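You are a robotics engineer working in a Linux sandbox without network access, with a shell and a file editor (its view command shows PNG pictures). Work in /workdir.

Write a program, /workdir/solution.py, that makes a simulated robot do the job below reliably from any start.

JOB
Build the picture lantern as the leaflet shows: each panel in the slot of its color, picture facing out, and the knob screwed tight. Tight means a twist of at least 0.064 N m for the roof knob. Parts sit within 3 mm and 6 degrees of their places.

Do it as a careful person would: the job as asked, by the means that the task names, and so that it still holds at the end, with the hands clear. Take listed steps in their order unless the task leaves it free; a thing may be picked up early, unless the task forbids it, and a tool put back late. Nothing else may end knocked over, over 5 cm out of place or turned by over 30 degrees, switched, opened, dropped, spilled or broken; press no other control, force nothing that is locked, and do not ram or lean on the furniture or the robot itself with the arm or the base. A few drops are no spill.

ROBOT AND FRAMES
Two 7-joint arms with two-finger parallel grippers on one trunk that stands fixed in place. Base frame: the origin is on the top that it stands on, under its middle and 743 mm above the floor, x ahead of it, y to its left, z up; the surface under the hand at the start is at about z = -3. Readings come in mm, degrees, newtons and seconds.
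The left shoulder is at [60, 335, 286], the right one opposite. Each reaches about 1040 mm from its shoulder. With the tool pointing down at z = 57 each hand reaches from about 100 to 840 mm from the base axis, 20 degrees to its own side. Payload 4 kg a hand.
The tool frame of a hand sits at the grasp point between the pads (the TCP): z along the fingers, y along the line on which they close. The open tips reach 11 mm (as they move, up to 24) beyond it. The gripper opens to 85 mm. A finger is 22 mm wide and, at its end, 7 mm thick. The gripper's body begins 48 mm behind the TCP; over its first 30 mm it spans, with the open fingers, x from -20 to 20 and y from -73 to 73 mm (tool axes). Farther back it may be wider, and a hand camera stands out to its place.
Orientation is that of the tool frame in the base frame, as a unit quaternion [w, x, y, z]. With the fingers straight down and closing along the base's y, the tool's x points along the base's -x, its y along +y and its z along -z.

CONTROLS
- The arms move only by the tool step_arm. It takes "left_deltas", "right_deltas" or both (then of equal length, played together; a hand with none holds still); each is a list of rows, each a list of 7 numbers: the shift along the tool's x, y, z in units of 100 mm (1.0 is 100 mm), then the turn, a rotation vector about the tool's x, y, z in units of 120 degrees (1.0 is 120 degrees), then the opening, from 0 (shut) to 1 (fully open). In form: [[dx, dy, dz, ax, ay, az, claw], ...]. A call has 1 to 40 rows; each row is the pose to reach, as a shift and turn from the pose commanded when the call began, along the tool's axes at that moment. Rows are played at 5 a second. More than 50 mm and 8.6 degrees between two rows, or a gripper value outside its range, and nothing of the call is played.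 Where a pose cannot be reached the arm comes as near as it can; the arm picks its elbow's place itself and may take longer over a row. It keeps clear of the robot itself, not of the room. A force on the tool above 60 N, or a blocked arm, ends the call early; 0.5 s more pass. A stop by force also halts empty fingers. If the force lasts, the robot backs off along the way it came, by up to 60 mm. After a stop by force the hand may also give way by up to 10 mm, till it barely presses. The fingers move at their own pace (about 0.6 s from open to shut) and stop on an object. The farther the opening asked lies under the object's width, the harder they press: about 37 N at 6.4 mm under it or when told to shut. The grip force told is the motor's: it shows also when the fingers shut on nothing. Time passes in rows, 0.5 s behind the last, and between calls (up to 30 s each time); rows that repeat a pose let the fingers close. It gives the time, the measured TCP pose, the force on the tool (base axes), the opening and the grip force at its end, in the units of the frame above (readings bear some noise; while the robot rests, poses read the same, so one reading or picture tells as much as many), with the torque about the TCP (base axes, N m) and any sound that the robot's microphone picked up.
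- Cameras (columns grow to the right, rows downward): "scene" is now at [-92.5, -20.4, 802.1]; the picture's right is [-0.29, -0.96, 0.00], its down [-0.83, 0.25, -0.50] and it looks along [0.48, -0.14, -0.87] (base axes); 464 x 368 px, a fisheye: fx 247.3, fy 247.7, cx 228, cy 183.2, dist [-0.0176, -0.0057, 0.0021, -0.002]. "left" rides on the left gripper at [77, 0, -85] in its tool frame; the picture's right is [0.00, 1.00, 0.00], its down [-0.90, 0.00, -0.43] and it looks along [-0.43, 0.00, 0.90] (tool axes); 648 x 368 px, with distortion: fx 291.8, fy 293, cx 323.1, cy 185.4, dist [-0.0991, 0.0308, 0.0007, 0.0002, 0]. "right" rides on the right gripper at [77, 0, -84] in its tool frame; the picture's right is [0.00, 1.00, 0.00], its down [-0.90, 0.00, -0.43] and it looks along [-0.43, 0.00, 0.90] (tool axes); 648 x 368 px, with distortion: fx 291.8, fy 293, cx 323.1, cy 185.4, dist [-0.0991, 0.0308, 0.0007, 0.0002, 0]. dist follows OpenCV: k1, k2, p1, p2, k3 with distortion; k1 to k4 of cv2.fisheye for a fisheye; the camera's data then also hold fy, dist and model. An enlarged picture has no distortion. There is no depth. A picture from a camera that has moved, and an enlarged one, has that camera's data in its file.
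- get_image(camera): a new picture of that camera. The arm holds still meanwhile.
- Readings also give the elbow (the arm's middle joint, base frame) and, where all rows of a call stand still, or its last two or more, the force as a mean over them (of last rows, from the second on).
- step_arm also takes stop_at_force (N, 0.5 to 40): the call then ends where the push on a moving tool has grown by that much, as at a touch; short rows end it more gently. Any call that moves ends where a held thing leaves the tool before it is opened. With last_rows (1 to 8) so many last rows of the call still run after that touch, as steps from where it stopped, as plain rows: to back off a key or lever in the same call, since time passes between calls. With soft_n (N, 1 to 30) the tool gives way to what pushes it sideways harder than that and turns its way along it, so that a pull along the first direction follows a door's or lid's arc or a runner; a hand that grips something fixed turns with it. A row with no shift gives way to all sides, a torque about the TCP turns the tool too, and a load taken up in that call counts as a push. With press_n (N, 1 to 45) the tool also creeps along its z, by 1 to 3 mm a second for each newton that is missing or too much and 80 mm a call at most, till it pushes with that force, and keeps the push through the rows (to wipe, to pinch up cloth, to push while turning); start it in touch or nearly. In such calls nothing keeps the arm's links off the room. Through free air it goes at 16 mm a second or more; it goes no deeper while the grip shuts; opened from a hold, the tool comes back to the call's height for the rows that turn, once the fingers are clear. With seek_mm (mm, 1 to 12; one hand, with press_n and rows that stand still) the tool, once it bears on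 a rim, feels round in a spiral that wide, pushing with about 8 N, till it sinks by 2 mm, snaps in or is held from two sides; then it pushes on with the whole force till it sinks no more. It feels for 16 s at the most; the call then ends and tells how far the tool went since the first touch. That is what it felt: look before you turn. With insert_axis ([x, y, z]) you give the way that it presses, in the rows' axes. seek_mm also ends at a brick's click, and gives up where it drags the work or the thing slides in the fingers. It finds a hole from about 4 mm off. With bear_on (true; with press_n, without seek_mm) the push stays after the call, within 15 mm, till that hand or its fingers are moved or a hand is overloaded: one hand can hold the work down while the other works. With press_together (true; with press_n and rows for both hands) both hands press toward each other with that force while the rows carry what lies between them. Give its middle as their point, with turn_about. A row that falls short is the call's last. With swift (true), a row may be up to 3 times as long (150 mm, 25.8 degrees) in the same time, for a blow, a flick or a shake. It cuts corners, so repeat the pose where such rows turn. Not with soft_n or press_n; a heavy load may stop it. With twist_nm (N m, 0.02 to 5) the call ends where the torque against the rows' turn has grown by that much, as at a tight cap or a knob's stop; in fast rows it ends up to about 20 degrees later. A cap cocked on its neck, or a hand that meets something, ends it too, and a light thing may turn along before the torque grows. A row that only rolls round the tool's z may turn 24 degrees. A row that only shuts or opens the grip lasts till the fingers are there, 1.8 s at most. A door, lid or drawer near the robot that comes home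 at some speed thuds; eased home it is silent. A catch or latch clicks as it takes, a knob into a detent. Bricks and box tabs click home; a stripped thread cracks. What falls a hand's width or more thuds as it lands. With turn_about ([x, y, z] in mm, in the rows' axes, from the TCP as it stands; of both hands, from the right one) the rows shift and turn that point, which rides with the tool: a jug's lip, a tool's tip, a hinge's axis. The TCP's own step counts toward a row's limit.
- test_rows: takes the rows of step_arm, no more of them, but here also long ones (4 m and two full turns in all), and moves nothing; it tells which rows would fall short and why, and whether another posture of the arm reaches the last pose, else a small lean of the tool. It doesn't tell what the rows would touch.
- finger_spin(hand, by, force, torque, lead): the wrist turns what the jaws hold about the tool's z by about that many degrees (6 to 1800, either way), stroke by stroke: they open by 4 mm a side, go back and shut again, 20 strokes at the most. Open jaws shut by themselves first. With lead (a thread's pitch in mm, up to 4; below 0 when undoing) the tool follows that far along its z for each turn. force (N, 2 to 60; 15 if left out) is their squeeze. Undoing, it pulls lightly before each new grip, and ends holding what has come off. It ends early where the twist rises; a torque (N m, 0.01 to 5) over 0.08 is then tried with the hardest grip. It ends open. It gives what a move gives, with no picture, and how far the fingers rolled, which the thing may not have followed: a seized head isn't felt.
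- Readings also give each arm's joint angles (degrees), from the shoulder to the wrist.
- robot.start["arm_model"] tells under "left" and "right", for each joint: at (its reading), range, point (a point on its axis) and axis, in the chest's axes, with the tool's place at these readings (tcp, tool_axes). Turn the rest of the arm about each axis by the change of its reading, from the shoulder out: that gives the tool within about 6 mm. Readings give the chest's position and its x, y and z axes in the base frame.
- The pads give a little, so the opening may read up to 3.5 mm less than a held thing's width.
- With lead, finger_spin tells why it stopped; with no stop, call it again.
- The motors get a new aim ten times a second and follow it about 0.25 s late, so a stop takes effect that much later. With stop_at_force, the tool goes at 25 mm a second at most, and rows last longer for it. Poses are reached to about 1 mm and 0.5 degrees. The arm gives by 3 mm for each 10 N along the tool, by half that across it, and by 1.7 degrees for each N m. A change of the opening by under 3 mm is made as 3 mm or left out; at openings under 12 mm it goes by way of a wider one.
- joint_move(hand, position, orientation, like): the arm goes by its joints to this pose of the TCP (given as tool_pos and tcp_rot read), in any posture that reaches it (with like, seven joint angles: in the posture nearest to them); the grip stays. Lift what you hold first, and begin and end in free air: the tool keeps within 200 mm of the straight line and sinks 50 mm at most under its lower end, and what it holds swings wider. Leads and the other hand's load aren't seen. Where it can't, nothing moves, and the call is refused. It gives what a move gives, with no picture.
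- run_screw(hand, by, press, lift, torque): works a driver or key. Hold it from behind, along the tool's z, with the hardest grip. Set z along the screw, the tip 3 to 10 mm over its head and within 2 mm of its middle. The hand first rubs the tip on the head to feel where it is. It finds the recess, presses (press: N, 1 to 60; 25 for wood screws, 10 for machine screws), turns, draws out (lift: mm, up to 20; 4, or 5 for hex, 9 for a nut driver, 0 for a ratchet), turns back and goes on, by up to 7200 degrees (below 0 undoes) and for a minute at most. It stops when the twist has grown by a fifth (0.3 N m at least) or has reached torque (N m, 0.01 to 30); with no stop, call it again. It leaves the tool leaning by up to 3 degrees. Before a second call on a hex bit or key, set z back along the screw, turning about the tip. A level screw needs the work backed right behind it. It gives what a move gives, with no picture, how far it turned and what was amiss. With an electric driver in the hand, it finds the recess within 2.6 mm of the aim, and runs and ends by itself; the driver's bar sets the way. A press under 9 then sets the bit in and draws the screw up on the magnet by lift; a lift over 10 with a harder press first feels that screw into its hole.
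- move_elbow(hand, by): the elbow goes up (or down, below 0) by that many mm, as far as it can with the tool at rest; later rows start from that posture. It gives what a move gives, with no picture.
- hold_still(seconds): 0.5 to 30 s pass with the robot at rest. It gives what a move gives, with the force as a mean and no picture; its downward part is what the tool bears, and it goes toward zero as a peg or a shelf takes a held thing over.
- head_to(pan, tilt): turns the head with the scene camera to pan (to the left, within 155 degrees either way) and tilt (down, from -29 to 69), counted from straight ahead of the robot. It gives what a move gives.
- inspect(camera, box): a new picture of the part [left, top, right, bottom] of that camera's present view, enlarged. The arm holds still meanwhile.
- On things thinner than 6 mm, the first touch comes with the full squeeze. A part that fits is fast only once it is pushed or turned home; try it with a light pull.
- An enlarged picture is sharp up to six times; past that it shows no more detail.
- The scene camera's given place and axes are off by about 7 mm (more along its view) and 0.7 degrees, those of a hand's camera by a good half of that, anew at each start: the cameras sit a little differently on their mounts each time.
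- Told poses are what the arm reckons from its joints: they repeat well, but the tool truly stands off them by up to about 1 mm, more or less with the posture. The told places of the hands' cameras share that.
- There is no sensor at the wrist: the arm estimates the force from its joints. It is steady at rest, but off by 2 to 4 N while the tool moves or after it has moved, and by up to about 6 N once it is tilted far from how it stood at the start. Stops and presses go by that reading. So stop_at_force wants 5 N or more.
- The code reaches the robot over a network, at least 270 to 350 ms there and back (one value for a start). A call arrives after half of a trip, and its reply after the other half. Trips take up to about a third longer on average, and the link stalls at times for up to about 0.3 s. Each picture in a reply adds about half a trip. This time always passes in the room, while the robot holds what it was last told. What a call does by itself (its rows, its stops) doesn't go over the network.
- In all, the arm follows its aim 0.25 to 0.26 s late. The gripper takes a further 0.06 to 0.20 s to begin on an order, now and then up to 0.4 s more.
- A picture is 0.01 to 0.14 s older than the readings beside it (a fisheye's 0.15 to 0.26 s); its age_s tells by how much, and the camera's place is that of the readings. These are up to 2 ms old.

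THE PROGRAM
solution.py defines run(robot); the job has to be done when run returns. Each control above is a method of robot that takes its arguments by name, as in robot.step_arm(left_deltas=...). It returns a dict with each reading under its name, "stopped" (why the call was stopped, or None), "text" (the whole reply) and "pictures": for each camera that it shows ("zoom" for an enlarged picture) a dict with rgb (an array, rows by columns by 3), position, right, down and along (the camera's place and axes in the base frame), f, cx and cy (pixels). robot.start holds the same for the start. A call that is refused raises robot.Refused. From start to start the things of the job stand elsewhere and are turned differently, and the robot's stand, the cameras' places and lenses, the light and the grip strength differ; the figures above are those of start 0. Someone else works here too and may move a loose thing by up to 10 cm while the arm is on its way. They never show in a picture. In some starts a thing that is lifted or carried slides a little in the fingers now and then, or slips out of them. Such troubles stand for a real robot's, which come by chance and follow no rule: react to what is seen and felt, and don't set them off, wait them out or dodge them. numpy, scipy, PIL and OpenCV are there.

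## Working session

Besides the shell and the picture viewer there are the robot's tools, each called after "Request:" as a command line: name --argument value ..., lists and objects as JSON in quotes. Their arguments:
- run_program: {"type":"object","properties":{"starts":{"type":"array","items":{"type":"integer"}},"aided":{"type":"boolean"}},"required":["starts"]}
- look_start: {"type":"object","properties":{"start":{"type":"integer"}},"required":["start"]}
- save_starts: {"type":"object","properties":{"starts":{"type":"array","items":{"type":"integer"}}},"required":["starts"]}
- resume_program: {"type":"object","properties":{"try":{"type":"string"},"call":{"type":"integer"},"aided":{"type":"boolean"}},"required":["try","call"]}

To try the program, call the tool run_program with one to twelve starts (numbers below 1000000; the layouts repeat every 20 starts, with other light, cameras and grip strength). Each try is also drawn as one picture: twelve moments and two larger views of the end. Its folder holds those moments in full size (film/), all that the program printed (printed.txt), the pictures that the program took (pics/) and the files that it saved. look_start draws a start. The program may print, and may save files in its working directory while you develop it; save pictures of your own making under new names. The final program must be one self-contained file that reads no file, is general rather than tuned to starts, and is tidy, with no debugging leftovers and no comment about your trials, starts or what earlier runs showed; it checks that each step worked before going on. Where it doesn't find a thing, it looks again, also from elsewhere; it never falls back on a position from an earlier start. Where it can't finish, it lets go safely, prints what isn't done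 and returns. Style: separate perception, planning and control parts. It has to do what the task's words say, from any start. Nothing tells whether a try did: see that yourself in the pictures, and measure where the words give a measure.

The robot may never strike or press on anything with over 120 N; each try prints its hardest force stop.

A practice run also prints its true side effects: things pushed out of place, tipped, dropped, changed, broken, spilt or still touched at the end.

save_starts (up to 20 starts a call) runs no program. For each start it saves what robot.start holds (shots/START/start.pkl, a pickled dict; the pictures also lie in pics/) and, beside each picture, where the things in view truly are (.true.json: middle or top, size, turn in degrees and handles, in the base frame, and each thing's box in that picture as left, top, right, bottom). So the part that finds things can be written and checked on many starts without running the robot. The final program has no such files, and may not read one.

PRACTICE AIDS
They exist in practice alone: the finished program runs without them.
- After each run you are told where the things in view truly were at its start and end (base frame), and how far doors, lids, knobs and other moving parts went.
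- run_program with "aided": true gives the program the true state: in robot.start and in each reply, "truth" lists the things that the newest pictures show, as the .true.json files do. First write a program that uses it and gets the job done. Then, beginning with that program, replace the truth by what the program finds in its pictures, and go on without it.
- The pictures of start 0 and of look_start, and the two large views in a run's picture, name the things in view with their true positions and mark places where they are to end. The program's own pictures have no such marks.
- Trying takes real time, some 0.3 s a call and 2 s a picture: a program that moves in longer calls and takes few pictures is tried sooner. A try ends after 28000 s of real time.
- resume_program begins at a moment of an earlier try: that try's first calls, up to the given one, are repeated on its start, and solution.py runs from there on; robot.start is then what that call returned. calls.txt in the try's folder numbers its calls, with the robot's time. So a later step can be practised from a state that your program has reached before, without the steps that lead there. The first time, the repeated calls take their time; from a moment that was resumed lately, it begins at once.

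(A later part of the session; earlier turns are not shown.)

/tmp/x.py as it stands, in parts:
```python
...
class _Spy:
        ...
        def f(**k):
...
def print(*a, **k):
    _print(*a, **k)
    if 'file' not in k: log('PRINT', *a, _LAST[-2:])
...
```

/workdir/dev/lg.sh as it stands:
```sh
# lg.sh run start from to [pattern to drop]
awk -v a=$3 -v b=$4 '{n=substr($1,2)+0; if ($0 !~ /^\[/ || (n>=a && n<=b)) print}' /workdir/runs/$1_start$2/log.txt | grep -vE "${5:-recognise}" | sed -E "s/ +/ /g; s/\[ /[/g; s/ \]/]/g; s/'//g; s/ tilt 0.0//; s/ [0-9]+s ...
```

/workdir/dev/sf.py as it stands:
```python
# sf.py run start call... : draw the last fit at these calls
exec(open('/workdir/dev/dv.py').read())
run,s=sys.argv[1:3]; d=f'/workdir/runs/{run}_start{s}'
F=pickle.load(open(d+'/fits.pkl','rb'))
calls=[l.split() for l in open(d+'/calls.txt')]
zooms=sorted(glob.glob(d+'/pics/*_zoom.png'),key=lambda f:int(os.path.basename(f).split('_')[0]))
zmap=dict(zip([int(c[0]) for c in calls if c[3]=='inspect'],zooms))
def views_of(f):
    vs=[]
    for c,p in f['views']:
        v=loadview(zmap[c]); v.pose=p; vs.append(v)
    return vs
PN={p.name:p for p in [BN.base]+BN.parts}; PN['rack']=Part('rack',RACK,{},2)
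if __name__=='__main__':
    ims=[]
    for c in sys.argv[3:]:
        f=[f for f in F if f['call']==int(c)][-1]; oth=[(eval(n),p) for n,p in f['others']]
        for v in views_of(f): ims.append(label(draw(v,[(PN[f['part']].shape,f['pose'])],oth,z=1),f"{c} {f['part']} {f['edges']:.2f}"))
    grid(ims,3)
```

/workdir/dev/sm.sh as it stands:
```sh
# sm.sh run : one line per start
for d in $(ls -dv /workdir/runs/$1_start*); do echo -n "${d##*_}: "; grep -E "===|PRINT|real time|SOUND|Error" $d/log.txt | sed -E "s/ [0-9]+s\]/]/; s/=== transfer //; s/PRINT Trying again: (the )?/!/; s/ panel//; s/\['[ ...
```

Request:
run_program --starts '[21,22,27,28,32,34,35,36,37,38]'

```text
start 21: the program ran to its end; ended at 1693 s after 712 calls; force stops 2, the hardest at 60 N; side effects: none; picture: runs/026_start21/film.png
truly, at the start (base frame, mm): tulip panel middle [360.0, -32.0, 45.0], turned -93.0 degrees; sun panel middle [377.0, 283.0, 45.0], turned -93.0 degrees; leaf panel middle [372.0, 178.0, 45.0], turned -93.0 degrees; snowflake panel middle [354.0, -137.0, 45.0], turned -93.0 degrees; battery tea light middle [245.0, 301.0, 23.0], turned 66.0 degrees; lantern roof middle [196.0, -56.0, 31.0], turned -150.0 degrees; roof knob middle [145.0, -202.0, 9.0], turned -42.0 degrees; lantern leaflet middle [571.0, 51.0, 129.0], turned -99.0 degrees; lantern board middle [298.0, 77.0, 7.0], turned -93.0 degrees; lantern base middle [248.0, 79.0, 14.0], turned -93.0 degrees; yellow t-shirt middle [450.0, 506.0, 30.0], its own corners (two of the hem, then the upper outer ends) [[453.0, 440.0, -2.0], [451.0, 489.0, -2.0], [552.0, 534.0, -2.0], [375.0, 456.0, -2.0]], the middle of its top edge [468.0, 584.0, -2.0], 19% lying open; folded yellow t-shirt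 middle [420.0, -372.0, 36.0], turned -92.0 degrees; folded yellow t-shirt middle [430.0, -381.0, 15.0], turned -94.0 degrees
truly, at the end (base frame, mm): tulip panel middle [209.0, 82.0, 49.0], turned -94.0 degrees; sun panel middle [244.0, 42.0, 49.0], turned -4.0 degrees; leaf panel middle [284.0, 77.0, 49.0], turned 86.0 degrees; snowflake panel middle [249.0, 115.0, 49.0], turned 176.0 degrees; battery tea light middle [246.0, 79.0, 36.0], turned 62.0 degrees; lantern roof middle [246.0, 79.0, 106.0], turned -94.0 degrees; roof knob middle [246.0, 79.0, 137.0], turned -140.0 degrees; yellow t-shirt middle [450.0, 506.0, 30.0], its own corners (two of the hem, then the upper outer ends) [[453.0, 440.0, -2.0], [451.0, 489.0, -2.0], [552.0, 534.0, -2.0], [375.0, 456.0, -2.0]], the middle of its top edge [468.0, 584.0, -2.0], 19% lying open; folded yellow t-shirt middle [420.0, -373.0, 36.0], turned -92.0 degrees; folded yellow t-shirt middle [430.0, -381.0, 15.0], turned -94.0 degrees; shirts board middle [419.0, -376.0, 1.0], turned -93.0 degrees
Trying again: the blue panel slipped out of the fingers.
Trying again: the left hand did not get hold of the blue panel.
Trying again: the left hand did not get hold of the blue panel.
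Trying again: the blue panel slipped out of the fingers.
Trying again: the blue panel has moved.
Trying again: the blue panel has moved.
Trying again: the blue panel has moved.
Trying again: the right hand was stopped: stopped in row 18 (right hand): the force on the tool passed its limit at 60 N (the readings are from after the stop); the commanded pose is now the measured one.
Trying again: the blue panel slipped out of the fingers.

start 22: the program ran to its end; ended at 1000 s after 436 calls; force stops 0; side effects: none; picture: runs/026_start22/film.png
truly, at the start (base frame, mm): tulip panel middle [406.0, -70.0, 47.0], turned -87.0 degrees; sun panel middle [389.0, 244.0, 47.0], turned -87.0 degrees; leaf panel middle [394.0, 139.0, 47.0], turned -87.0 degrees; snowflake panel middle [412.0, -175.0, 47.0], turned -87.0 degrees; battery tea light middle [238.0, 146.0, 25.0], turned -141.0 degrees; lantern roof middle [251.0, -90.0, 33.0], turned 17.0 degrees; roof knob middle [317.0, -238.0, 19.0], turned 171.0 degrees; lantern leaflet middle [618.0, 126.0, 132.0], turned -90.0 degrees; lantern board middle [332.0, 31.0, 9.0], turned -87.0 degrees; lantern base middle [282.0, 28.0, 16.0], turned -87.0 degrees; yellow t-shirt middle [437.0, 474.0, 32.0], its own corners (two of the hem, then the upper outer ends) [[447.0, 409.0, 0.0], [440.0, 457.0, 0.0], [534.0, 514.0, 0.0], [367.0, 416.0, 0.0]], the middle of its top edge [446.0, 553.0, 1.0], 19% lying open; folded yellow t-shirt middle [503.0, -402.0, 38.0], turned -86.0 degrees; folded yellow t-shirt middle [514.0, -409.0, 17.0], turned -88.0 degrees; shirts board middle [502.0, -405.0, 3.0], turned -87.0 degrees
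truly, at the end (base frame, mm): tulip panel middle [245.0, 27.0, 51.0], turned -88.0 degrees; sun panel middle [284.0, -10.0, 51.0], turned 2.0 degrees; leaf panel middle [320.0, 30.0, 51.0], turned 92.0 degrees; snowflake panel middle [281.0, 66.0, 51.0], turned -178.0 degrees; lantern roof middle [282.0, 28.0, 108.0], turned 2.0 degrees; roof knob middle [282.0, 28.0, 139.0], turned 152.0 degrees; yellow t-shirt middle [437.0, 474.0, 32.0], its own corners (two of the hem, then the upper outer ends) [[447.0, 409.0, 0.0], [440.0, 457.0, 0.0], [534.0, 514.0, 0.0], [367.0, 416.0, 0.0]], the middle of its top edge [446.0, 553.0, 1.0], 19% lying open; folded yellow t-shirt middle [503.0, -402.0, 38.0], turned -86.0 degrees; folded yellow t-shirt middle [514.0, -409.0, 17.0], turned -88.0 degrees; shirts board middle [502.0, -405.0, 3.0], turned -87.0 degrees

start 27: the program ran to its end; ended at 1044 s after 454 calls; force stops 0; side effects: none; picture: runs/026_start27/film.png
truly, at the start (base frame, mm): tulip panel middle [295.0, -87.0, 48.0], turned -85.0 degrees; sun panel middle [266.0, 227.0, 48.0], turned -85.0 degrees; leaf panel middle [275.0, 123.0, 48.0], turned -85.0 degrees; snowflake panel middle [304.0, -191.0, 48.0], turned -85.0 degrees; battery tea light middle [146.0, 237.0, 26.0], turned 53.0 degrees; lantern roof middle [104.0, -126.0, 34.0], turned 121.0 degrees; lantern leaflet middle [487.0, 41.0, 133.0], turned -90.0 degrees; folded yellow t-shirt middle [404.0, -415.0, 39.0], turned -83.0 degrees; folded yellow t-shirt middle [415.0, -421.0, 18.0], turned -86.0 degrees; lantern board middle [217.0, 12.0, 10.0], turned -85.0 degrees; shirts board middle [403.0, -418.0, 4.0], turned -85.0 degrees; yellow t-shirt middle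 [305.0, 459.0, 33.0], its own corners (two of the hem, then the upper outer ends) [[318.0, 394.0, 1.0], [309.0, 442.0, 1.0], [401.0, 502.0, 1.0], [238.0, 398.0, 1.0]], the middle of its top edge [311.0, 538.0, 2.0], 19% lying open; lantern base middle [168.0, 7.0, 17.0], turned -85.0 degrees
truly, at the end (base frame, mm): tulip panel middle [130.0, 4.0, 52.0], turned -86.0 degrees; sun panel middle [170.0, -30.0, 52.0], turned 4.0 degrees; leaf panel middle [204.0, 10.0, 52.0], turned 94.0 degrees; snowflake panel middle [164.0, 45.0, 52.0], turned -176.0 degrees; battery tea light middle [167.0, 8.0, 39.0], turned 136.0 degrees; lantern roof middle [168.0, 7.0, 109.0], turned 95.0 degrees; roof knob middle [168.0, 7.0, 140.0], turned 16.0 degrees; folded yellow t-shirt middle [404.0, -415.0, 39.0], turned -83.0 degrees; yellow t-shirt middle [305.0, 459.0, 33.0], its own corners (two of the hem, then the upper outer ends) [[318.0, 394.0, 1.0], [309.0, 442.0, 1.0], [401.0, 502.0, 1.0], [238.0, 398.0, 1.0]], the middle of its top edge [311.0, 538.0, 2.0], 19% lying open; folded yellow t-shirt middle [415.0, -421.0, 18.0], turned -86.0 degrees; shirts board middle [403.0, -418.0, 4.0], turned -85.0 degrees

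start 28: the program ran to its end; ended at 1024 s after 437 calls; force stops 0; side effects: none; picture: runs/026_start28/film.png
truly, at the start (base frame, mm): tulip panel middle [319.0, -59.0, 45.0], turned -88.0 degrees; sun panel middle [307.0, 256.0, 45.0], turned -88.0 degrees; leaf panel middle [311.0, 151.0, 45.0], turned -88.0 degrees; snowflake panel middle [322.0, -164.0, 45.0], turned -88.0 degrees; battery tea light middle [226.0, 210.0, 24.0], turned 142.0 degrees; lantern roof middle [151.0, -111.0, 32.0], turned 104.0 degrees; lantern leaflet middle [506.0, 22.0, 130.0], turned -89.0 degrees; folded yellow t-shirt middle [409.0, -393.0, 36.0], turned -87.0 degrees; yellow t-shirt middle [359.0, 485.0, 30.0], its own corners (two of the hem, then the upper outer ends) [[368.0, 420.0, -2.0], [362.0, 468.0, -2.0], [458.0, 522.0, -2.0], [288.0, 428.0, -2.0]], the middle of its top edge [369.0, 564.0, -1.0], 19% lying open; folded yellow t-shirt middle [420.0, -400.0, 15.0], turned -89.0 degrees; shirts board middle [408.0, -396.0, 1.0], turned -88.0 degrees; lantern board middle [247.0, 43.0, 7.0], turned -88.0 degrees; lantern base middle [197.0, 41.0, 14.0], turned -88.0 degrees
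truly, at the end (base frame, mm): tulip panel middle [159.0, 41.0, 49.0], turned -89.0 degrees; sun panel middle [198.0, 4.0, 49.0], turned 1.0 degrees; leaf panel middle [234.0, 42.0, 49.0], turned 91.0 degrees; snowflake panel middle [196.0, 79.0, 49.0], turned -179.0 degrees; battery tea light middle [197.0, 41.0, 37.0], turned 172.0 degrees; lantern roof middle [196.0, 41.0, 107.0], turned 91.0 degrees; roof knob middle [196.0, 41.0, 137.0], turned 97.0 degrees; folded yellow t-shirt middle [409.0, -393.0, 36.0], turned -87.0 degrees; yellow t-shirt middle [359.0, 485.0, 30.0], its own corners (two of the hem, then the upper outer ends) [[368.0, 420.0, -2.0], [362.0, 468.0, -2.0], [458.0, 522.0, -2.0], [288.0, 428.0, -2.0]], the middle of its top edge [369.0, 564.0, -1.0], 19% lying open; folded yellow t-shirt middle [420.0, -400.0, 15.0], turned -89.0 degrees; shirts board middle [408.0, -396.0, 1.0], turned -88.0 degrees

start 32: the program ran to its end; ended at 957 s after 442 calls; force stops 0; side effects: none; picture: runs/026_start32/film.png
truly, at the start (base frame, mm): tulip panel middle [331.0, -117.0, 41.0], turned -88.0 degrees; sun panel middle [320.0, 198.0, 41.0], turned -88.0 degrees; leaf panel middle [324.0, 93.0, 41.0], turned -88.0 degrees; snowflake panel middle [335.0, -222.0, 41.0], turned -88.0 degrees; battery tea light middle [217.0, 219.0, 20.0], turned 159.0 degrees; lantern roof middle [146.0, -135.0, 28.0], turned -2.0 degrees; lantern leaflet middle [533.0, 22.0, 126.0], turned -93.0 degrees; folded yellow t-shirt middle [421.0, -451.0, 32.0], turned -87.0 degrees; folded yellow t-shirt middle [432.0, -458.0, 11.0], turned -89.0 degrees; shirts board middle [420.0, -454.0, -3.0], turned -88.0 degrees; yellow t-shirt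 middle [373.0, 427.0, 27.0], its own corners (two of the hem, then the upper outer ends) [[382.0, 362.0, -5.0], [375.0, 410.0, -5.0], [471.0, 464.0, -6.0], [302.0, 370.0, -6.0]], the middle of its top edge [383.0, 506.0, -5.0], 19% lying open; lantern board middle [259.0, -15.0, 3.0], turned -88.0 degrees; lantern base middle [209.0, -16.0, 10.0], turned -88.0 degrees
truly, at the end (base frame, mm): tulip panel middle [172.0, -17.0, 45.0], turned -89.0 degrees; sun panel middle [210.0, -54.0, 45.0], turned 1.0 degrees; leaf panel middle [247.0, -16.0, 45.0], turned 91.0 degrees; battery tea light middle [210.0, -16.0, 33.0], turned 129.0 degrees; lantern roof middle [210.0, -16.0, 103.0], turned 1.0 degrees; roof knob middle [210.0, -16.0, 134.0], turned -118.0 degrees; folded yellow t-shirt middle [421.0, -451.0, 32.0], turned -87.0 degrees; yellow t-shirt middle [373.0, 427.0, 27.0], its own corners (two of the hem, then the upper outer ends) [[382.0, 362.0, -5.0], [375.0, 410.0, -5.0], [471.0, 464.0, -6.0], [302.0, 370.0, -6.0]], the middle of its top edge [383.0, 506.0, -5.0], 19% lying open; folded yellow t-shirt middle [432.0, -458.0, 11.0], turned -89.0 degrees; shirts board middle [420.0, -454.0, -3.0], turned -88.0 degrees

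start 34: the program ran to its end; ended at 1076 s after 484 calls; force stops 0; side effects: none; picture: runs/026_start34/film.png
truly, at the start (base frame, mm): tulip panel middle [385.0, -115.0, 45.0], turned -86.0 degrees; sun panel middle [361.0, 199.0, 45.0], turned -86.0 degrees; leaf panel middle [369.0, 94.0, 45.0], turned -86.0 degrees; snowflake panel middle [393.0, -220.0, 45.0], turned -86.0 degrees; battery tea light middle [230.0, 184.0, 23.0], turned 104.0 degrees; lantern roof middle [289.0, -186.0, 31.0], turned -72.0 degrees; roof knob middle [162.0, -147.0, 9.0], turned 170.0 degrees; lantern leaflet middle [567.0, 92.0, 129.0], turned -79.0 degrees; folded yellow t-shirt middle [489.0, -445.0, 36.0], turned -84.0 degrees; folded yellow t-shirt middle [500.0, -451.0, 15.0], turned -87.0 degrees; shirts board middle [488.0, -448.0, 1.0], turned -86.0 degrees; lantern board middle [309.0, -16.0, 7.0], turned -86.0 degrees; lantern base middle [260.0, -19.0, 14.0], turned -86.0 degrees; yellow t-shirt middle [404.0, 430.0, 30.0], its own corners (two of the hem, then the upper outer ends) [[416.0, 365.0, -2.0], [407.0, 413.0, -2.0], [501.0, 471.0, -2.0], [336.0, 371.0, -2.0]], the middle of its top edge [411.0, 509.0, -2.0], 19% lying open
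truly, at the end (base frame, mm): tulip panel middle [222.0, -22.0, 48.0], turned -87.0 degrees; sun panel middle [262.0, -55.0, 49.0], turned 4.0 degrees; leaf panel middle [296.0, -17.0, 49.0], turned 93.0 degrees; snowflake panel middle [258.0, 18.0, 49.0], turned -177.0 degrees; lantern roof middle [260.0, -19.0, 106.0], turned -86.0 degrees; roof knob middle [260.0, -19.0, 137.0], turned -149.0 degrees; yellow t-shirt middle [404.0, 430.0, 30.0], its own corners (two of the hem, then the upper outer ends) [[416.0, 365.0, -2.0], [407.0, 413.0, -2.0], [501.0, 471.0, -2.0], [336.0, 371.0, -2.0]], the middle of its top edge [411.0, 509.0, -2.0], 19% lying open; folded yellow t-shirt middle [489.0, -445.0, 36.0], turned -84.0 degrees; folded yellow t-shirt middle [500.0, -451.0, 15.0], turned -87.0 degrees; shirts board middle [488.0, -448.0, 1.0], turned -86.0 degrees

start 35: the program ran to its end; ended at 989 s after 440 calls; force stops 0; side effects: none; picture: runs/026_start35/film.png
truly, at the start (base frame, mm): tulip panel middle [390.0, -114.0, 47.0], turned -87.0 degrees; sun panel middle [372.0, 201.0, 47.0], turned -87.0 degrees; leaf panel middle [378.0, 96.0, 47.0], turned -87.0 degrees; snowflake panel middle [396.0, -219.0, 47.0], turned -87.0 degrees; battery tea light middle [208.0, 148.0, 25.0], turned -37.0 degrees; lantern roof middle [299.0, -147.0, 33.0], turned -102.0 degrees; roof knob middle [256.0, -276.0, 19.0], turned -91.0 degrees; folded yellow t-shirt middle [487.0, -446.0, 38.0], turned -85.0 degrees; folded yellow t-shirt middle [498.0, -453.0, 17.0], turned -88.0 degrees; lantern leaflet middle [598.0, -82.0, 131.0], turned -85.0 degrees; shirts board middle [486.0, -449.0, 3.0], turned -87.0 degrees; lantern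 board middle [316.0, -13.0, 9.0], turned -87.0 degrees; lantern base middle [266.0, -16.0, 16.0], turned -87.0 degrees; yellow t-shirt middle [419.0, 431.0, 32.0], its own corners (two of the hem, then the upper outer ends) [[430.0, 366.0, 0.0], [422.0, 414.0, 0.0], [517.0, 470.0, 0.0], [350.0, 373.0, 0.0]], the middle of its top edge [428.0, 510.0, 0.0], 19% lying open
truly, at the end (base frame, mm): tulip panel middle [228.0, -17.0, 51.0], turned -88.0 degrees; sun panel middle [267.0, -53.0, 51.0], turned 2.0 degrees; leaf panel middle [302.0, -14.0, 51.0], turned 92.0 degrees; snowflake panel middle [264.0, 22.0, 51.0], turned -178.0 degrees; lantern roof middle [266.0, -15.0, 108.0], turned -88.0 degrees; roof knob middle [266.0, -15.0, 139.0], turned -104.0 degrees; yellow t-shirt middle [419.0, 431.0, 32.0], its own corners (two of the hem, then the upper outer ends) [[430.0, 366.0, 0.0], [422.0, 414.0, 0.0], [517.0, 470.0, 0.0], [350.0, 373.0, 0.0]], the middle of its top edge [428.0, 510.0, 0.0], 19% lying open; folded yellow t-shirt middle [487.0, -446.0, 38.0], turned -85.0 degrees; folded yellow t-shirt middle [498.0, -453.0, 17.0], turned -88.0 degrees; shirts board middle [486.0, -449.0, 3.0], turned -87.0 degrees

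start 36: the program ran to its end; ended at 1057 s after 451 calls; force stops 0; side effects: none; picture: runs/026_start36/film.png
truly, at the start (base frame, mm): tulip panel middle [343.0, -197.0, 42.0], turned -96.0 degrees; sun panel middle [375.0, 116.0, 42.0], turned -96.0 degrees; leaf panel middle [364.0, 12.0, 42.0], turned -96.0 degrees; snowflake panel middle [332.0, -301.0, 42.0], turned -96.0 degrees; battery tea light middle [256.0, 138.0, 21.0], turned -82.0 degrees; lantern roof middle [128.0, -215.0, 26.0], turned -109.0 degrees; lantern leaflet middle [588.0, 15.0, 127.0], turned -94.0 degrees; yellow t-shirt middle [459.0, 336.0, 28.0], its own corners (two of the hem, then the upper outer ends) [[459.0, 270.0, -4.0], [459.0, 319.0, -4.0], [561.0, 359.0, -5.0], [381.0, 290.0, -4.0]], the middle of its top edge [480.0, 413.0, -4.0], 19% lying open; folded yellow t-shirt middle [386.0, -540.0, 34.0], turned -95.0 degrees; lantern board middle [286.0, -85.0, 4.0], turned -96.0 degrees; folded yellow t-shirt middle [396.0, -549.0, 12.0], turned -97.0 degrees; shirts board middle [384.0, -543.0, -2.0], turned -96.0 degrees; lantern base middle [236.0, -80.0, 11.0], turned -96.0 degrees
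truly, at the end (base frame, mm): tulip panel middle [199.0, -76.0, 46.0], turned -97.0 degrees; sun panel middle [231.0, -117.0, 46.0], turned -7.0 degrees; leaf panel middle [273.0, -85.0, 46.0], turned 83.0 degrees; battery tea light middle [235.0, -81.0, 34.0], turned -99.0 degrees; lantern roof middle [236.0, -81.0, 104.0], turned 173.0 degrees; roof knob middle [236.0, -81.0, 135.0], turned -82.0 degrees; folded yellow t-shirt middle [386.0, -540.0, 34.0], turned -95.0 degrees; folded yellow t-shirt middle [396.0, -549.0, 12.0], turned -97.0 degrees; yellow t-shirt middle [459.0, 336.0, 28.0], its own corners (two of the hem, then the upper outer ends) [[459.0, 270.0, -4.0], [459.0, 319.0, -4.0], [561.0, 359.0, -5.0], [381.0, 290.0, -4.0]], the middle of its top edge [480.0, 413.0, -4.0], 19% lying open; shirts board middle [384.0, -543.0, -2.0], turned -96.0 degrees

start 37: the program ran to its end; ended at 1803 s after 801 calls; force stops 0; side effects: none; picture: runs/026_start37/film.png
truly, at the start (base frame, mm): tulip panel middle [388.0, -123.0, 45.0], turned -86.0 degrees; sun panel middle [367.0, 191.0, 45.0], turned -86.0 degrees; leaf panel middle [374.0, 86.0, 45.0], turned -86.0 degrees; snowflake panel middle [396.0, -228.0, 45.0], turned -86.0 degrees; battery tea light middle [306.0, 263.0, 19.0], turned 136.0 degrees; lantern roof middle [246.0, -143.0, 31.0], turned 0.0 degrees; roof knob middle [146.0, -231.0, 10.0], turned 89.0 degrees; lantern leaflet middle [568.0, 85.0, 130.0], turned -89.0 degrees; lantern board middle [313.0, -23.0, 7.0], turned -86.0 degrees; lantern base middle [264.0, -26.0, 14.0], turned -86.0 degrees; folded yellow t-shirt middle [489.0, -454.0, 36.0], turned -85.0 degrees; yellow t-shirt middle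 [412.0, 422.0, 30.0], its own corners (two of the hem, then the upper outer ends) [[423.0, 357.0, -2.0], [415.0, 405.0, -2.0], [509.0, 462.0, -2.0], [343.0, 363.0, -2.0]], the middle of its top edge [420.0, 501.0, -1.0], 19% lying open; folded yellow t-shirt middle [501.0, -461.0, 15.0], turned -87.0 degrees; shirts board middle [488.0, -457.0, 1.0], turned -86.0 degrees
truly, at the end (base frame, mm): tulip panel middle [226.0, -28.0, 49.0], turned -87.0 degrees; sun panel middle [265.0, -64.0, 49.0], turned 3.0 degrees; leaf panel middle [301.0, -24.0, 49.0], turned 93.0 degrees; snowflake panel middle [261.0, 9.0, 49.0], turned -177.0 degrees; battery tea light middle [263.0, -27.0, 36.0], turned 91.0 degrees; lantern roof middle [263.0, -26.0, 106.0], turned 3.0 degrees; roof knob middle [263.0, -26.0, 137.0], turned -14.0 degrees; yellow t-shirt middle [412.0, 422.0, 30.0], its own corners (two of the hem, then the upper outer ends) [[423.0, 357.0, -2.0], [415.0, 405.0, -2.0], [509.0, 462.0, -2.0], [343.0, 363.0, -2.0]], the middle of its top edge [420.0, 501.0, -1.0], 19% lying open; folded yellow t-shirt middle [490.0, -454.0, 36.0], turned -85.0 degrees; folded yellow t-shirt middle [501.0, -461.0, 15.0], turned -87.0 degrees; shirts board middle [488.0, -457.0, 1.0], turned -86.0 degrees
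Trying again: the green panel does not sit right.
Trying again: the green panel has moved.
Trying again: the green panel has moved.

start 38: the program ran to its end; ended at 1080 s after 470 calls; force stops 0; side effects: none; picture: runs/026_start38/film.png
truly, at the start (base frame, mm): tulip panel middle [378.0, -1.0, 44.0], turned -87.0 degrees; sun panel middle [362.0, 313.0, 44.0], turned -87.0 degrees; leaf panel middle [367.0, 209.0, 44.0], turned -87.0 degrees; snowflake panel middle [384.0, -106.0, 44.0], turned -87.0 degrees; battery tea light middle [209.0, 298.0, 22.0], turned -29.0 degrees; lantern roof middle [251.0, -81.0, 30.0], turned -2.0 degrees; roof knob middle [113.0, 38.0, 8.0], turned 161.0 degrees; lantern leaflet middle [578.0, 72.0, 128.0], turned -90.0 degrees; lantern board middle [305.0, 100.0, 6.0], turned -87.0 degrees; lantern base middle [255.0, 98.0, 13.0], turned -87.0 degrees; yellow t-shirt middle [411.0, 543.0, 29.0], its own corners (two of the hem, then the upper outer ends) [[421.0, 478.0, -3.0], [414.0, 526.0, -3.0], [509.0, 582.0, -3.0], [341.0, 486.0, -3.0]], the middle of its top edge [420.0, 622.0, -3.0], 19% lying open
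truly, at the end (base frame, mm): tulip panel middle [218.0, 96.0, 48.0], turned -88.0 degrees; sun panel middle [257.0, 61.0, 48.0], turned 2.0 degrees; leaf panel middle [293.0, 99.0, 48.0], turned 92.0 degrees; lantern roof middle [255.0, 98.0, 105.0], turned 2.0 degrees; roof knob middle [255.0, 98.0, 136.0], turned 154.0 degrees; yellow t-shirt middle [411.0, 543.0, 29.0], its own corners (two of the hem, then the upper outer ends) [[421.0, 478.0, -3.0], [414.0, 526.0, -3.0], [509.0, 582.0, -3.0], [341.0, 486.0, -3.0]], the middle of its top edge [420.0, 622.0, -3.0], 19% lying open; folded yellow t-shirt middle [474.0, -333.0, 35.0], turned -86.0 degrees; folded yellow t-shirt middle [485.0, -340.0, 14.0], turned -88.0 degrees; shirts board middle [473.0, -337.0, 0.0], turned -87.0 degrees
```

```bash
cd /workdir; sh dev/sm.sh 026 | grep -E "start(21|37)"; sh dev/lg.sh 026 21 150 440 "recognise|travel.*(46[0-9]|45[0-9]). 30|follow_base|guide|measure|lean 17|PRINT|picture_side" | cut -c1-150
```

```text
start21: [67]tea light [124]orange [164]blue [177]~thud [177]!blue slipped out of the fingers.  [193]blue [203]!left hand did not get hold of the blue.  [213]blue [226]!left hand did not get hold of the blue.  [234]blue [247]~thud [247]!blue slipped out of the fingers.  [264]blue [272]!blue has moved.  [280]blue [287]!blue has moved.  [295]blue [303]!blue has moved.  [311]blue [320]!right hand was stopped: stopped in row 18 (right hand) [328]blue [351]blue [367]!blue slipped out of the fingers.  [377]blue [423]blue [463]yellow [498]green [531]roof [566]knob [712]real time 2483 cpu 387 
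start37: [68]tea light [119]orange [158]blue [197]yellow [233]green [265]!green does not sit right.  [272]green [400]!green has moved.  [410]green [548]!green has moved.  [557]green [592]roof [628]knob [648]roof [658]knob [801]real time 2464 cpu 379 
[151] opening 15 14.9 [284.2 78.2 80.6] [0.6, 0.4, -1.5]
[158] travel right [412. -465. 306.] lean 0 [12 11 41 97 -8 75 30]
[164] === transfer blue panel
[167] travel right [426. -247. 223.] lean 16 [34 22 45 104 -30 73 -41]
[170] travel right [448. -55. 223.] lean 16 [42 38 7 70 0 88 16]
[171] examine blue panel [356. -136.2 5.2] yaw 176.6 tilt 2.7 0.76/0.73 
[171] plan right final True c1.1 w 4 26 pitch 0 leans 3 0 to base [249.9 114.9 9.] yaw 86.7
[172] travel right [350. -135. 131.] lean 3 [34 20 -2 121 4 37 47]
[173] confirm [356.7 -136.1 5.4] yaw 176.5 tilt 3.1 0.94/0.82 
[175] opening -6 4.1 [352.7 -136. 76.4] [2.4, -0.2, -0.6]
[177] STOP step_arm stopped in row 13 (right hand): the held thing left the tool
[177] SOUND heard: thud
[177] trouble: the blue panel slipped out of the fingers
[178] travel right [412. -465. 306.] lean 0 [-1 10 24 96 -4 74 26]
[180] MOVED? blue panel 0.19/0.38 
[189] locate blue panel [374.5 45. -12.7] yaw 147.6 tilt 31.9
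[193] === transfer blue panel
[198] examine blue panel [310.4 28.4 20.1] yaw 172.0 tilt 95.4 0.90/0.85 
[198] plan left final False c14.4 w 66 74 pitch 60 leans 37 60 to rack [355.1 -137.8 5.] yaw -3.4
[199] travel left [369. 90. 79.] lean 37 [-9 52 -38 101 -4 53 103]
[200] confirm [311.2 28.9 21.1] yaw 173.1 tilt 95.6 0.94/0.92 
[202] opening 56 56.9 [346. 69.7 36.5] [-0.7, 1.0, -3.9]
[203] opening 74 74.9 [345.1 70. 35.9] [-4.3, 0.4, -5.7]
[203] trouble: the left hand did not get hold of the blue panel
[213] === transfer blue panel
[220] examine blue panel [309.1 30.1 20.7] yaw 173.3 tilt 95.4 0.93/0.89 
[220] plan left final False c15.3 w 66 74 pitch 60 leans 37 60 to rack [354. -138.1 5.] yaw -3.5
[222] travel left [376. 108. 77.] lean 37 [-4 48 -26 102 -14 55 115]
[223] confirm [309.6 30.4 21.3] yaw 173.7 tilt 95.5 0.93/0.86 
[225] opening 56 56.4 [351.6 86. 34.3] [-1.8, 0.5, -2.5]
[226] opening 74 74.4 [351.5 86.1 34.2] [-2.2, 0.5, -2.8]
[226] trouble: the left hand did not get hold of the blue panel
[234] === transfer blue panel
[239] examine blue panel [310. 28.8 19.8] yaw 171.9 tilt 94.5 0.86/0.85 
[239] plan left final False c16.0 w 66 74 pitch 45 leans 51 45 to rack [353. -138.9 5.] yaw -3.8
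[240] travel left [367. 108. 69.] lean 51 [-24 63 -46 103 -4 52 105]
[241] confirm [310.9 29.3 20.4] yaw 172.8 tilt 94.6 0.89/0.83 
[244] opening 56 66.0 [340.6 76.2 34.7] [-2.8, 2.6, -3.8]
[247] STOP step_arm stopped in row 22 (left hand): the held thing left the tool
[247] SOUND heard: thud
[247] trouble: the blue panel slipped out of the fingers
[251] MOVED? blue panel 0.38/0.32 
[260] locate blue panel [401.8 -179.3 3.7] yaw 86.3 tilt 97.6
[264] === transfer blue panel
[266] travel right [395. -332. 178.] lean 16 [10 14 31 122 -31 51 -68]
[269] travel right [364. -131. 178.] lean 16 [35 19 -15 113 26 55 62]
[270] examine blue panel [400.8 -177.3 9.] yaw 84.1 tilt 97.3 0.76/0.85 
[270] plan right final False c22.2 w 66 74 pitch 60 leans 37 60 to rack [374.1 175.4 5.] yaw -3.8
[271] travel right [398. -263. 62.] lean 37 [-10 40 15 126 -62 52 -13]
[272] trouble: the blue panel has moved
[274] travel right [412. -465. 306.] lean 0 [-8 10 15 96 -3 74 24]
[280] === transfer blue panel
[282] travel right [399. -334. 174.] lean 16 [3 17 24 118 -27 55 -54]
[284] travel right [310. -151. 174.] lean 16 [31 12 -24 126 30 48 68]
[285] examine blue panel [400.9 -178.4 9.6] yaw 85.3 tilt 98.5 0.78/0.88 
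[285] plan right final False c22.9 w 66 74 pitch 60 leans 38 60 to rack [374. 175.5 5.] yaw -3.8
[286] travel right [399. -247. 64.] lean 38 [-12 40 10 126 -62 50 -16]
[287] trouble: the blue panel has moved
[289] travel right [412. -465. 306.] lean 0 [-12 10 11 96 -2 75 23]
[295] === transfer blue panel
[297] travel right [397. -333. 178.] lean 16 [-2 16 17 117 -25 55 -56]
[299] travel right [308. -150. 178.] lean 16 [26 12 -30 125 31 49 67]
[300] examine blue panel [401.1 -177.3 8.8] yaw 84.4 tilt 97.2 0.77/0.88 
[300] plan right final False c22.9 w 66 74 pitch 60 leans 37 60 to rack [374. 175.5 5.] yaw -3.8
[302] travel right [398. -281. 63.] lean 37 [-18 40 7 124 -55 49 -18]
[303] trouble: the blue panel has moved
[305] travel right [412. -465. 306.] lean 0 [-16 10 6 95 -1 75 22]
[311] === transfer blue panel
[313] travel right [396. -333. 180.] lean 16 [-6 16 12 117 -24 54 -58]
[315] travel right [307. -151. 180.] lean 16 [23 12 -34 125 32 50 66]
[316] examine blue panel [401.1 -177.4 8.6] yaw 84.9 tilt 97.1 0.78/0.88 
[316] plan right final False c23.7 w 66 74 pitch 45 leans 52 45 to rack [374. 175.5 5.] yaw -3.8
[318] STOP step_arm stopped in row 39 (right hand): the force on the tool passed its limit at 60 N (the readings are from after the stop)
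[319] travel right [412. -465. 306.] lean 0 [-23 10 -2 95 0 74 21]
[320] STOP step_arm stopped in row 18 (right hand): the force on the tool passed its limit at 60 N (the readings are from after the stop)
[322] travel right [412. -465. 306.] lean 0 [-22 10 -1 96 0 74 21]
[328] === transfer blue panel
[330] travel right [396. -333. 179.] lean 16 [-11 16 6 117 -22 54 -60]
[332] travel right [307. -151. 179.] lean 16 [17 14 -42 125 34 51 63]
[333] examine blue panel [401.1 -177.3 8.6] yaw 84.2 tilt 97.1 0.77/0.88 
[333] plan right final False c24.2 w 66 74 pitch 90 leans 7 0 to base [333.8 253.3 9.] yaw -153.8 tilt 90.0
[335] travel right [399. -222. 75.] lean 7 [12 28 0 124 -15 27 91]
[336] confirm [400.5 -177.1 10.8] yaw 88.2 tilt 98.6 0.84/1.00 
[338] opening 56 66.0 [399.7 -215. 21.8] [-0.2, 0.5, -0.4]
[341] travel right [302. 237. 64.] lean 0 [75 56 18 65 -17 62 -30]
[342] STOP step_arm stopped in row 11 (right hand): touch
[343] opening 77 76.8 [301.8 237.6 24.5] [1.5, 1.0, 1.4]
[345] travel right [412. -465. 306.] lean 0 [12 11 41 97 -8 74 30]
[351] === transfer blue panel
[358] examine blue panel [333.2 252.9 7.3] yaw -134.3 tilt 90.0 0.91/1.00 
[358] plan right final False c11.7 w 66 85 pitch 45 leans 45 45 to rack [374.1 175.4 5.] yaw -3.8
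[362] travel right [234. 204. 65.] lean 45 [105 48 18 109 79 29 -142]
[363] confirm [333.3 252.9 6.1] yaw -155.0 tilt 89.2 0.91/1.00 
[365] opening 56 66.0 [269.1 221.6 26.4] [-0.9, 0.9, -0.6]
[367] STOP step_arm stopped in row 5 (right hand): the held thing left the tool
[367] trouble: the blue panel slipped out of the fingers
[368] travel right [412. -465. 306.] lean 0 [-17 10 6 95 -1 75 22]
[370] MOVED? blue panel 0.27/0.43 
[373] locate blue panel [251. 212.8 45.8] yaw 26.7 tilt 151.5
[377] === transfer blue panel
[379] travel right [358. 192. 189.] lean 16 [51 52 -6 49 -10 87 -62]
[381] travel right [225. 282. 209.] lean 4 [70 55 -20 38 18 92 24]
[382] examine blue panel [281.6 229.1 7.3] yaw 17.8 tilt 90.4 0.90/1.00 
[382] plan right final False c13.2 w 66 85 pitch 45 leans 45 45 to rack [374.1 175.5 5.] yaw -3.8
[383] travel right [199. 187. 65.] lean 45 [105 47 10 112 84 36 -148]
[384] confirm [281.8 229.1 6.4] yaw -158.1 tilt 89.6 0.94/1.00 
[387] opening 56 66.0 [234. 204.3 26.7] [-1.8, 1.2, 1.2]
[389] travel right [355. 177. 107.] lean 45 [72 51 -16 89 69 64 49]
[390] travel left [456. 350. 257.] lean 27 [-6 27 19 88 -26 88 -35]
[414] opening 77 76.8 [352.6 179. 60.2] [-0.1, 1.4, -2.9]
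[417] travel right [412. -465. 306.] lean 0 [-12 10 11 96 -2 75 24]
[423] === transfer blue panel
[428] examine blue panel [368.4 184.6 -2.4] yaw -4.1 tilt 6.5 0.73/0.59 
[428] plan left final True c0.7 w 4 26 pitch 0 leans 7 0 to base [249.7 114.6 9.] yaw 86.2
[429] travel left [383. 183. 122.] lean 7 [7 27 -21 113 9 48 61]
[430] confirm [366.6 185.9 -2.8] yaw -3.6 tilt 7.3 0.83/0.00 
[432] opening -6 4.1 [378. 184.8 67.7] [1.3, -1.1, -2.9]
[434] travel left [250. 125. 132.] lean 0 [32 14 -18 130 8 36 -52]
[436] travel right [232. -76. 264.] lean 26 [16 -10 -16 130 -33 48 -107]
```

```bash
cd /workdir; sed -i 's/grid(ims,3)/grid(ims,int(os.environ.get("C",3)))/; s/oth,z=1)/oth,z=float(os.environ.get("Z",1)))/' dev/sf.py; C=3 Z=0.8 python3 dev/sf.py 026 21 198 200 270 272 287 303 336; grep -n "^31[6-9]\|^32[0-2]" runs/026_start21/calls.txt; sh dev/lg.sh 026 21 316 322 "xx" | cut -c1-200
```

```text
316:316 738.0 s inspect
317:317 766.6 s move_elbow
318:318 775.5 s step_arm
319:319 780.2 s step_arm
320:320 784.9 s step_arm
321:321 786.8 s step_arm
322:322 791.2 s step_arm
[316] recognise blue panel [401.3 -179. 8.4] yaw 83.3 tilt 98.3 0.84/1.00
[316] picture_side -0.185
[316] examine blue panel [401.1 -177.4 8.6] yaw 84.9 tilt 97.1 0.78/0.88 
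[316] plan right final False c23.7 w 66 74 pitch 45 leans 52 45 to rack [374. 175.5 5.] yaw -3.8
[318] STOP step_arm stopped in row 39 (right hand): the force on the tool passed its limit at 60 N (the readings are from after the stop)
[318] trouble: the right hand was stopped: stopped in row 39 (right hand): the force on the tool passed its limit at 60 N (the readings are from after the stop); the commanded pose is now th
[319] travel right [412. -465. 306.] lean 0 [-23 10 -2 95 0 74 21]
[320] STOP step_arm stopped in row 18 (right hand): the force on the tool passed its limit at 60 N (the readings are from after the stop)
[320] trouble: the right hand was stopped: stopped in row 18 (right hand): the force on the tool passed its limit at 60 N (the readings are from after the stop); the commanded pose is now th
[320] PRINT Trying again: the right hand was stopped: stopped in row 18 (right hand): the force on the tool passed its limit at 60 N (the readings are from after the stop); the commanded pos
[322] travel right [412. -465. 306.] lean 0 [-22 10 -1 96 0 74 21]
```

View /workdir/dev/v.png

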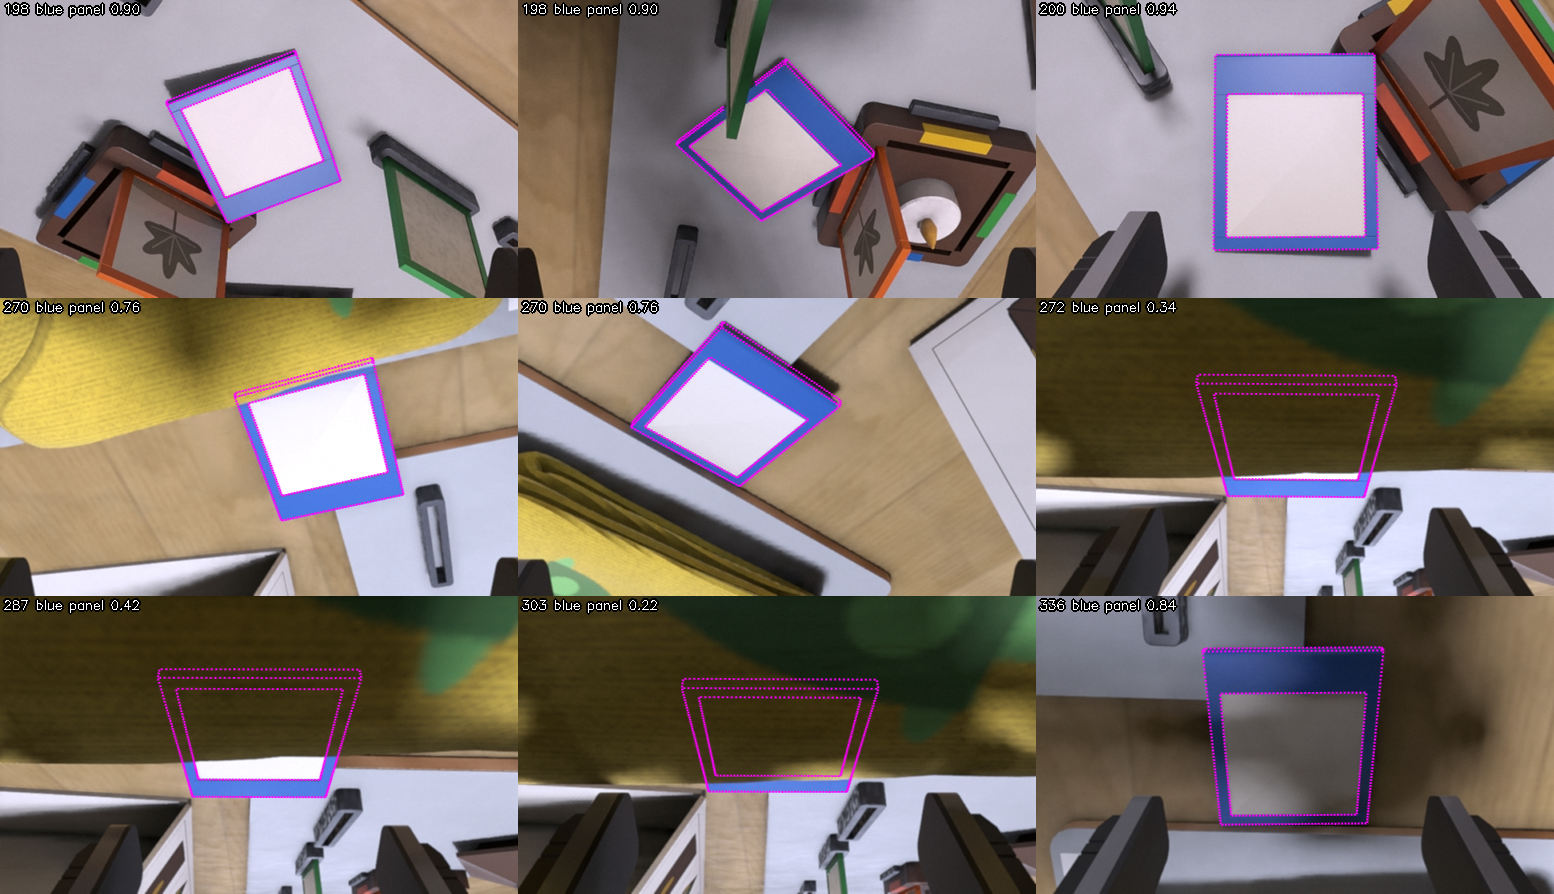

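```bash
cd /workdir; sh dev/lg.sh 026 37 250 592 "recognise|travel|follow_base|guide|PRINT|picture_side" | cut -c1-150; sh dev/lg.sh 026 37 272 300 "travel|follow_base|guide|PRINT|picture_side" | cut -c1-150; python3 - <<'E'
import pickle
F=pickle.load(open('/workdir/runs/026_start37/fits.pkl','rb'))
print([(f['call'],round(f['edges'],2),round(f['paint'],2),f['pose'][:3,3].round().tolist()) for f in F if f['by']=='examine' and f['part']=='green panel'])
E
```

```text
[252] measure green panel [9.89 -0.26 53.18 0.05 -0.13 -0.09] [0.79/0.98, 0.94/0.71] base [262.7 -27.1 5.3] yaw 3.9 
[256] measure green panel [-0.41 0.05 17.13 0.03 -0.14 -0.1] [0.77/0.94, 0.90/0.59] base [262.7 -27.1 5.3] yaw 3.8 
[260] measure green panel [-0.04 0.19 0.16 0.03 0.37 -0.09] [0.77/1.00, 0.87/0.59] base [262.8 -26.9 5.3] yaw 3.7 
[261] opening 15 14.7 [226.7 -29.9 77.9] [-1.4, -1.1, -0.2]
[265] measure green panel [-2.48 0.53 0.11 0.19 0.07 -0.2] [0.75/0.94, 0.86/0.75] base [263. -26.9 5.3] yaw 3.8 
[265] trouble: the green panel does not sit right
[272] === transfer green panel
[398] examine green panel [436.7 -456.9 52.8] yaw -174.0 tilt 139.1 0.57/0.73 
[398] plan right final False c26.7 w 66 85 pitch 120 leans 55 30 to base [331.5 138.2 9.3] yaw 4.0 tilt 90.0
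[400] trouble: the green panel has moved
[405] MOVED? green panel 0.28/0.22 
[408] locate green panel [462.5 -481.8 -4.7] yaw 4.1 tilt 45.3
[410] === transfer green panel
[546] examine green panel [435.9 -460.6 48.1] yaw -174.1 tilt 137.1 0.60/0.74 
[546] plan right final False c27.2 w 66 85 pitch 120 leans 55 30 to base [331.5 138.2 9.3] yaw 4.0 tilt 90.0
[548] trouble: the green panel has moved
[552] MOVED? green panel 0.27/0.18 
[555] locate green panel [468.4 -475.3 -14.4] yaw -175.7 tilt 36.6
[557] === transfer green panel
[585] examine green panel [226.7 -29.4 9.4] yaw -175.9 tilt 2.0 0.95/0.85 
[587] measure green panel [0.11 0.18 -0.17 -0.21 -1.99 0.1] [0.84/0.97, 0.95/0.81] base [263.2 -26.9 5.3] yaw 4.0 
[592] === transfer roof
[272] === transfer green panel
[273] recognise green panel [266. -29.2 8.3] yaw 4.0 tilt 24.2 0.98/0.90
[275] recognise green panel [224.1 -75.9 47.3] yaw 4.0 tilt 90.1 0.92/0.99
[277] recognise green panel [251. -64.6 8.] yaw -176.0 tilt 29.3 0.99/0.94
[282] recognise green panel [244.4 -28.3 55.9] yaw -176.0 tilt 155.9 0.98/1.00
[283] recognise green panel [308.6 -139.1 -14.6] yaw -179.8 tilt 27.3 0.85/0.00
[284] recognise green panel [474.8 -9.1 -2.3] yaw 0.7 tilt 57.3 0.79/0.00
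[285] recognise green panel [447.9 -53.5 51.] yaw 0.8 tilt 144.7 0.93/0.00
[287] recognise green panel [253.1 -61.4 43.8] yaw 97.9 tilt 126.2 0.45/0.37
[289] recognise green panel [226.5 -5. 56.] yaw -173.3 tilt 114.0 0.74/0.97
[294] recognise green panel [176.5 -24.2 -17.7] yaw 4.0 tilt 26.7 0.98/0.89
[295] recognise green panel [287.2 -148.6 -21.3] yaw -179.9 tilt 15.3 0.79/0.00
[296] recognise green panel [262.9 -177.6 55.5] yaw 90.1 tilt 153.4 0.82/0.00
[297] recognise green panel [424.4 -310.5 50.2] yaw -86.2 tilt 142.3 0.94/0.00
[299] recognise green panel [174.7 -34.5 37.1] yaw -176.1 tilt 128.2 0.95/0.86
[(240, 0.92, 0.9, [389.0, -123.0, 5.0]), (277, 0.58, 0.6, [224.0, -76.0, 44.0]), (289, 0.51, 0.67, [233.0, -68.0, 27.0]), (301, 0.53, 0.5, [132.0, -76.0, -12.0]), (315, 0.51, 0.52, [177.0, -26.0, 38.0]), (345, 0.42, 0.38, [243.0, -121.0, -0.0]), (388, 0.74, 0.0, [475.0, 69.0, -1.0]), (398, 0.57, 0.73, [437.0, -457.0, 53.0]), (415, 0.42, 0.69, [443.0, -457.0, 55.0]), (427, 0.4, 0.46, [231.0, -45.0, 67.0]), (434, 0.3, 0.66, [467.0, -457.0, 59.0]), (445, 0.52, 0.5, [122.0, -47.0, -22.0]), (452, 0.4, 0.42, [198.0, -75.0, 20.0]), (465, 0.51, 0.51, [128.0, -65.0, -10.0]), (491, 0.45, 0.21, [239.0, -130.0, -2.0]), (535, 0.41, 0.29, [497.0, 95.0, -15.0]), (546, 0.6, 0.74, [436.0, -461.0, 48.0]), (562, 0.43, 0.82, [415.0, -422.0, -11.0]), (573, 0.52, 0.55, [227.0, -5.0, 47.0]), (585, 0.95, 0.85, [227.0, -29.0, 9.0])]
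```

```bash
cd /workdir; C=4 Z=0.7 python3 dev/sf.py 026 37 265 273 275 282 398
```

```text
(no output)
```

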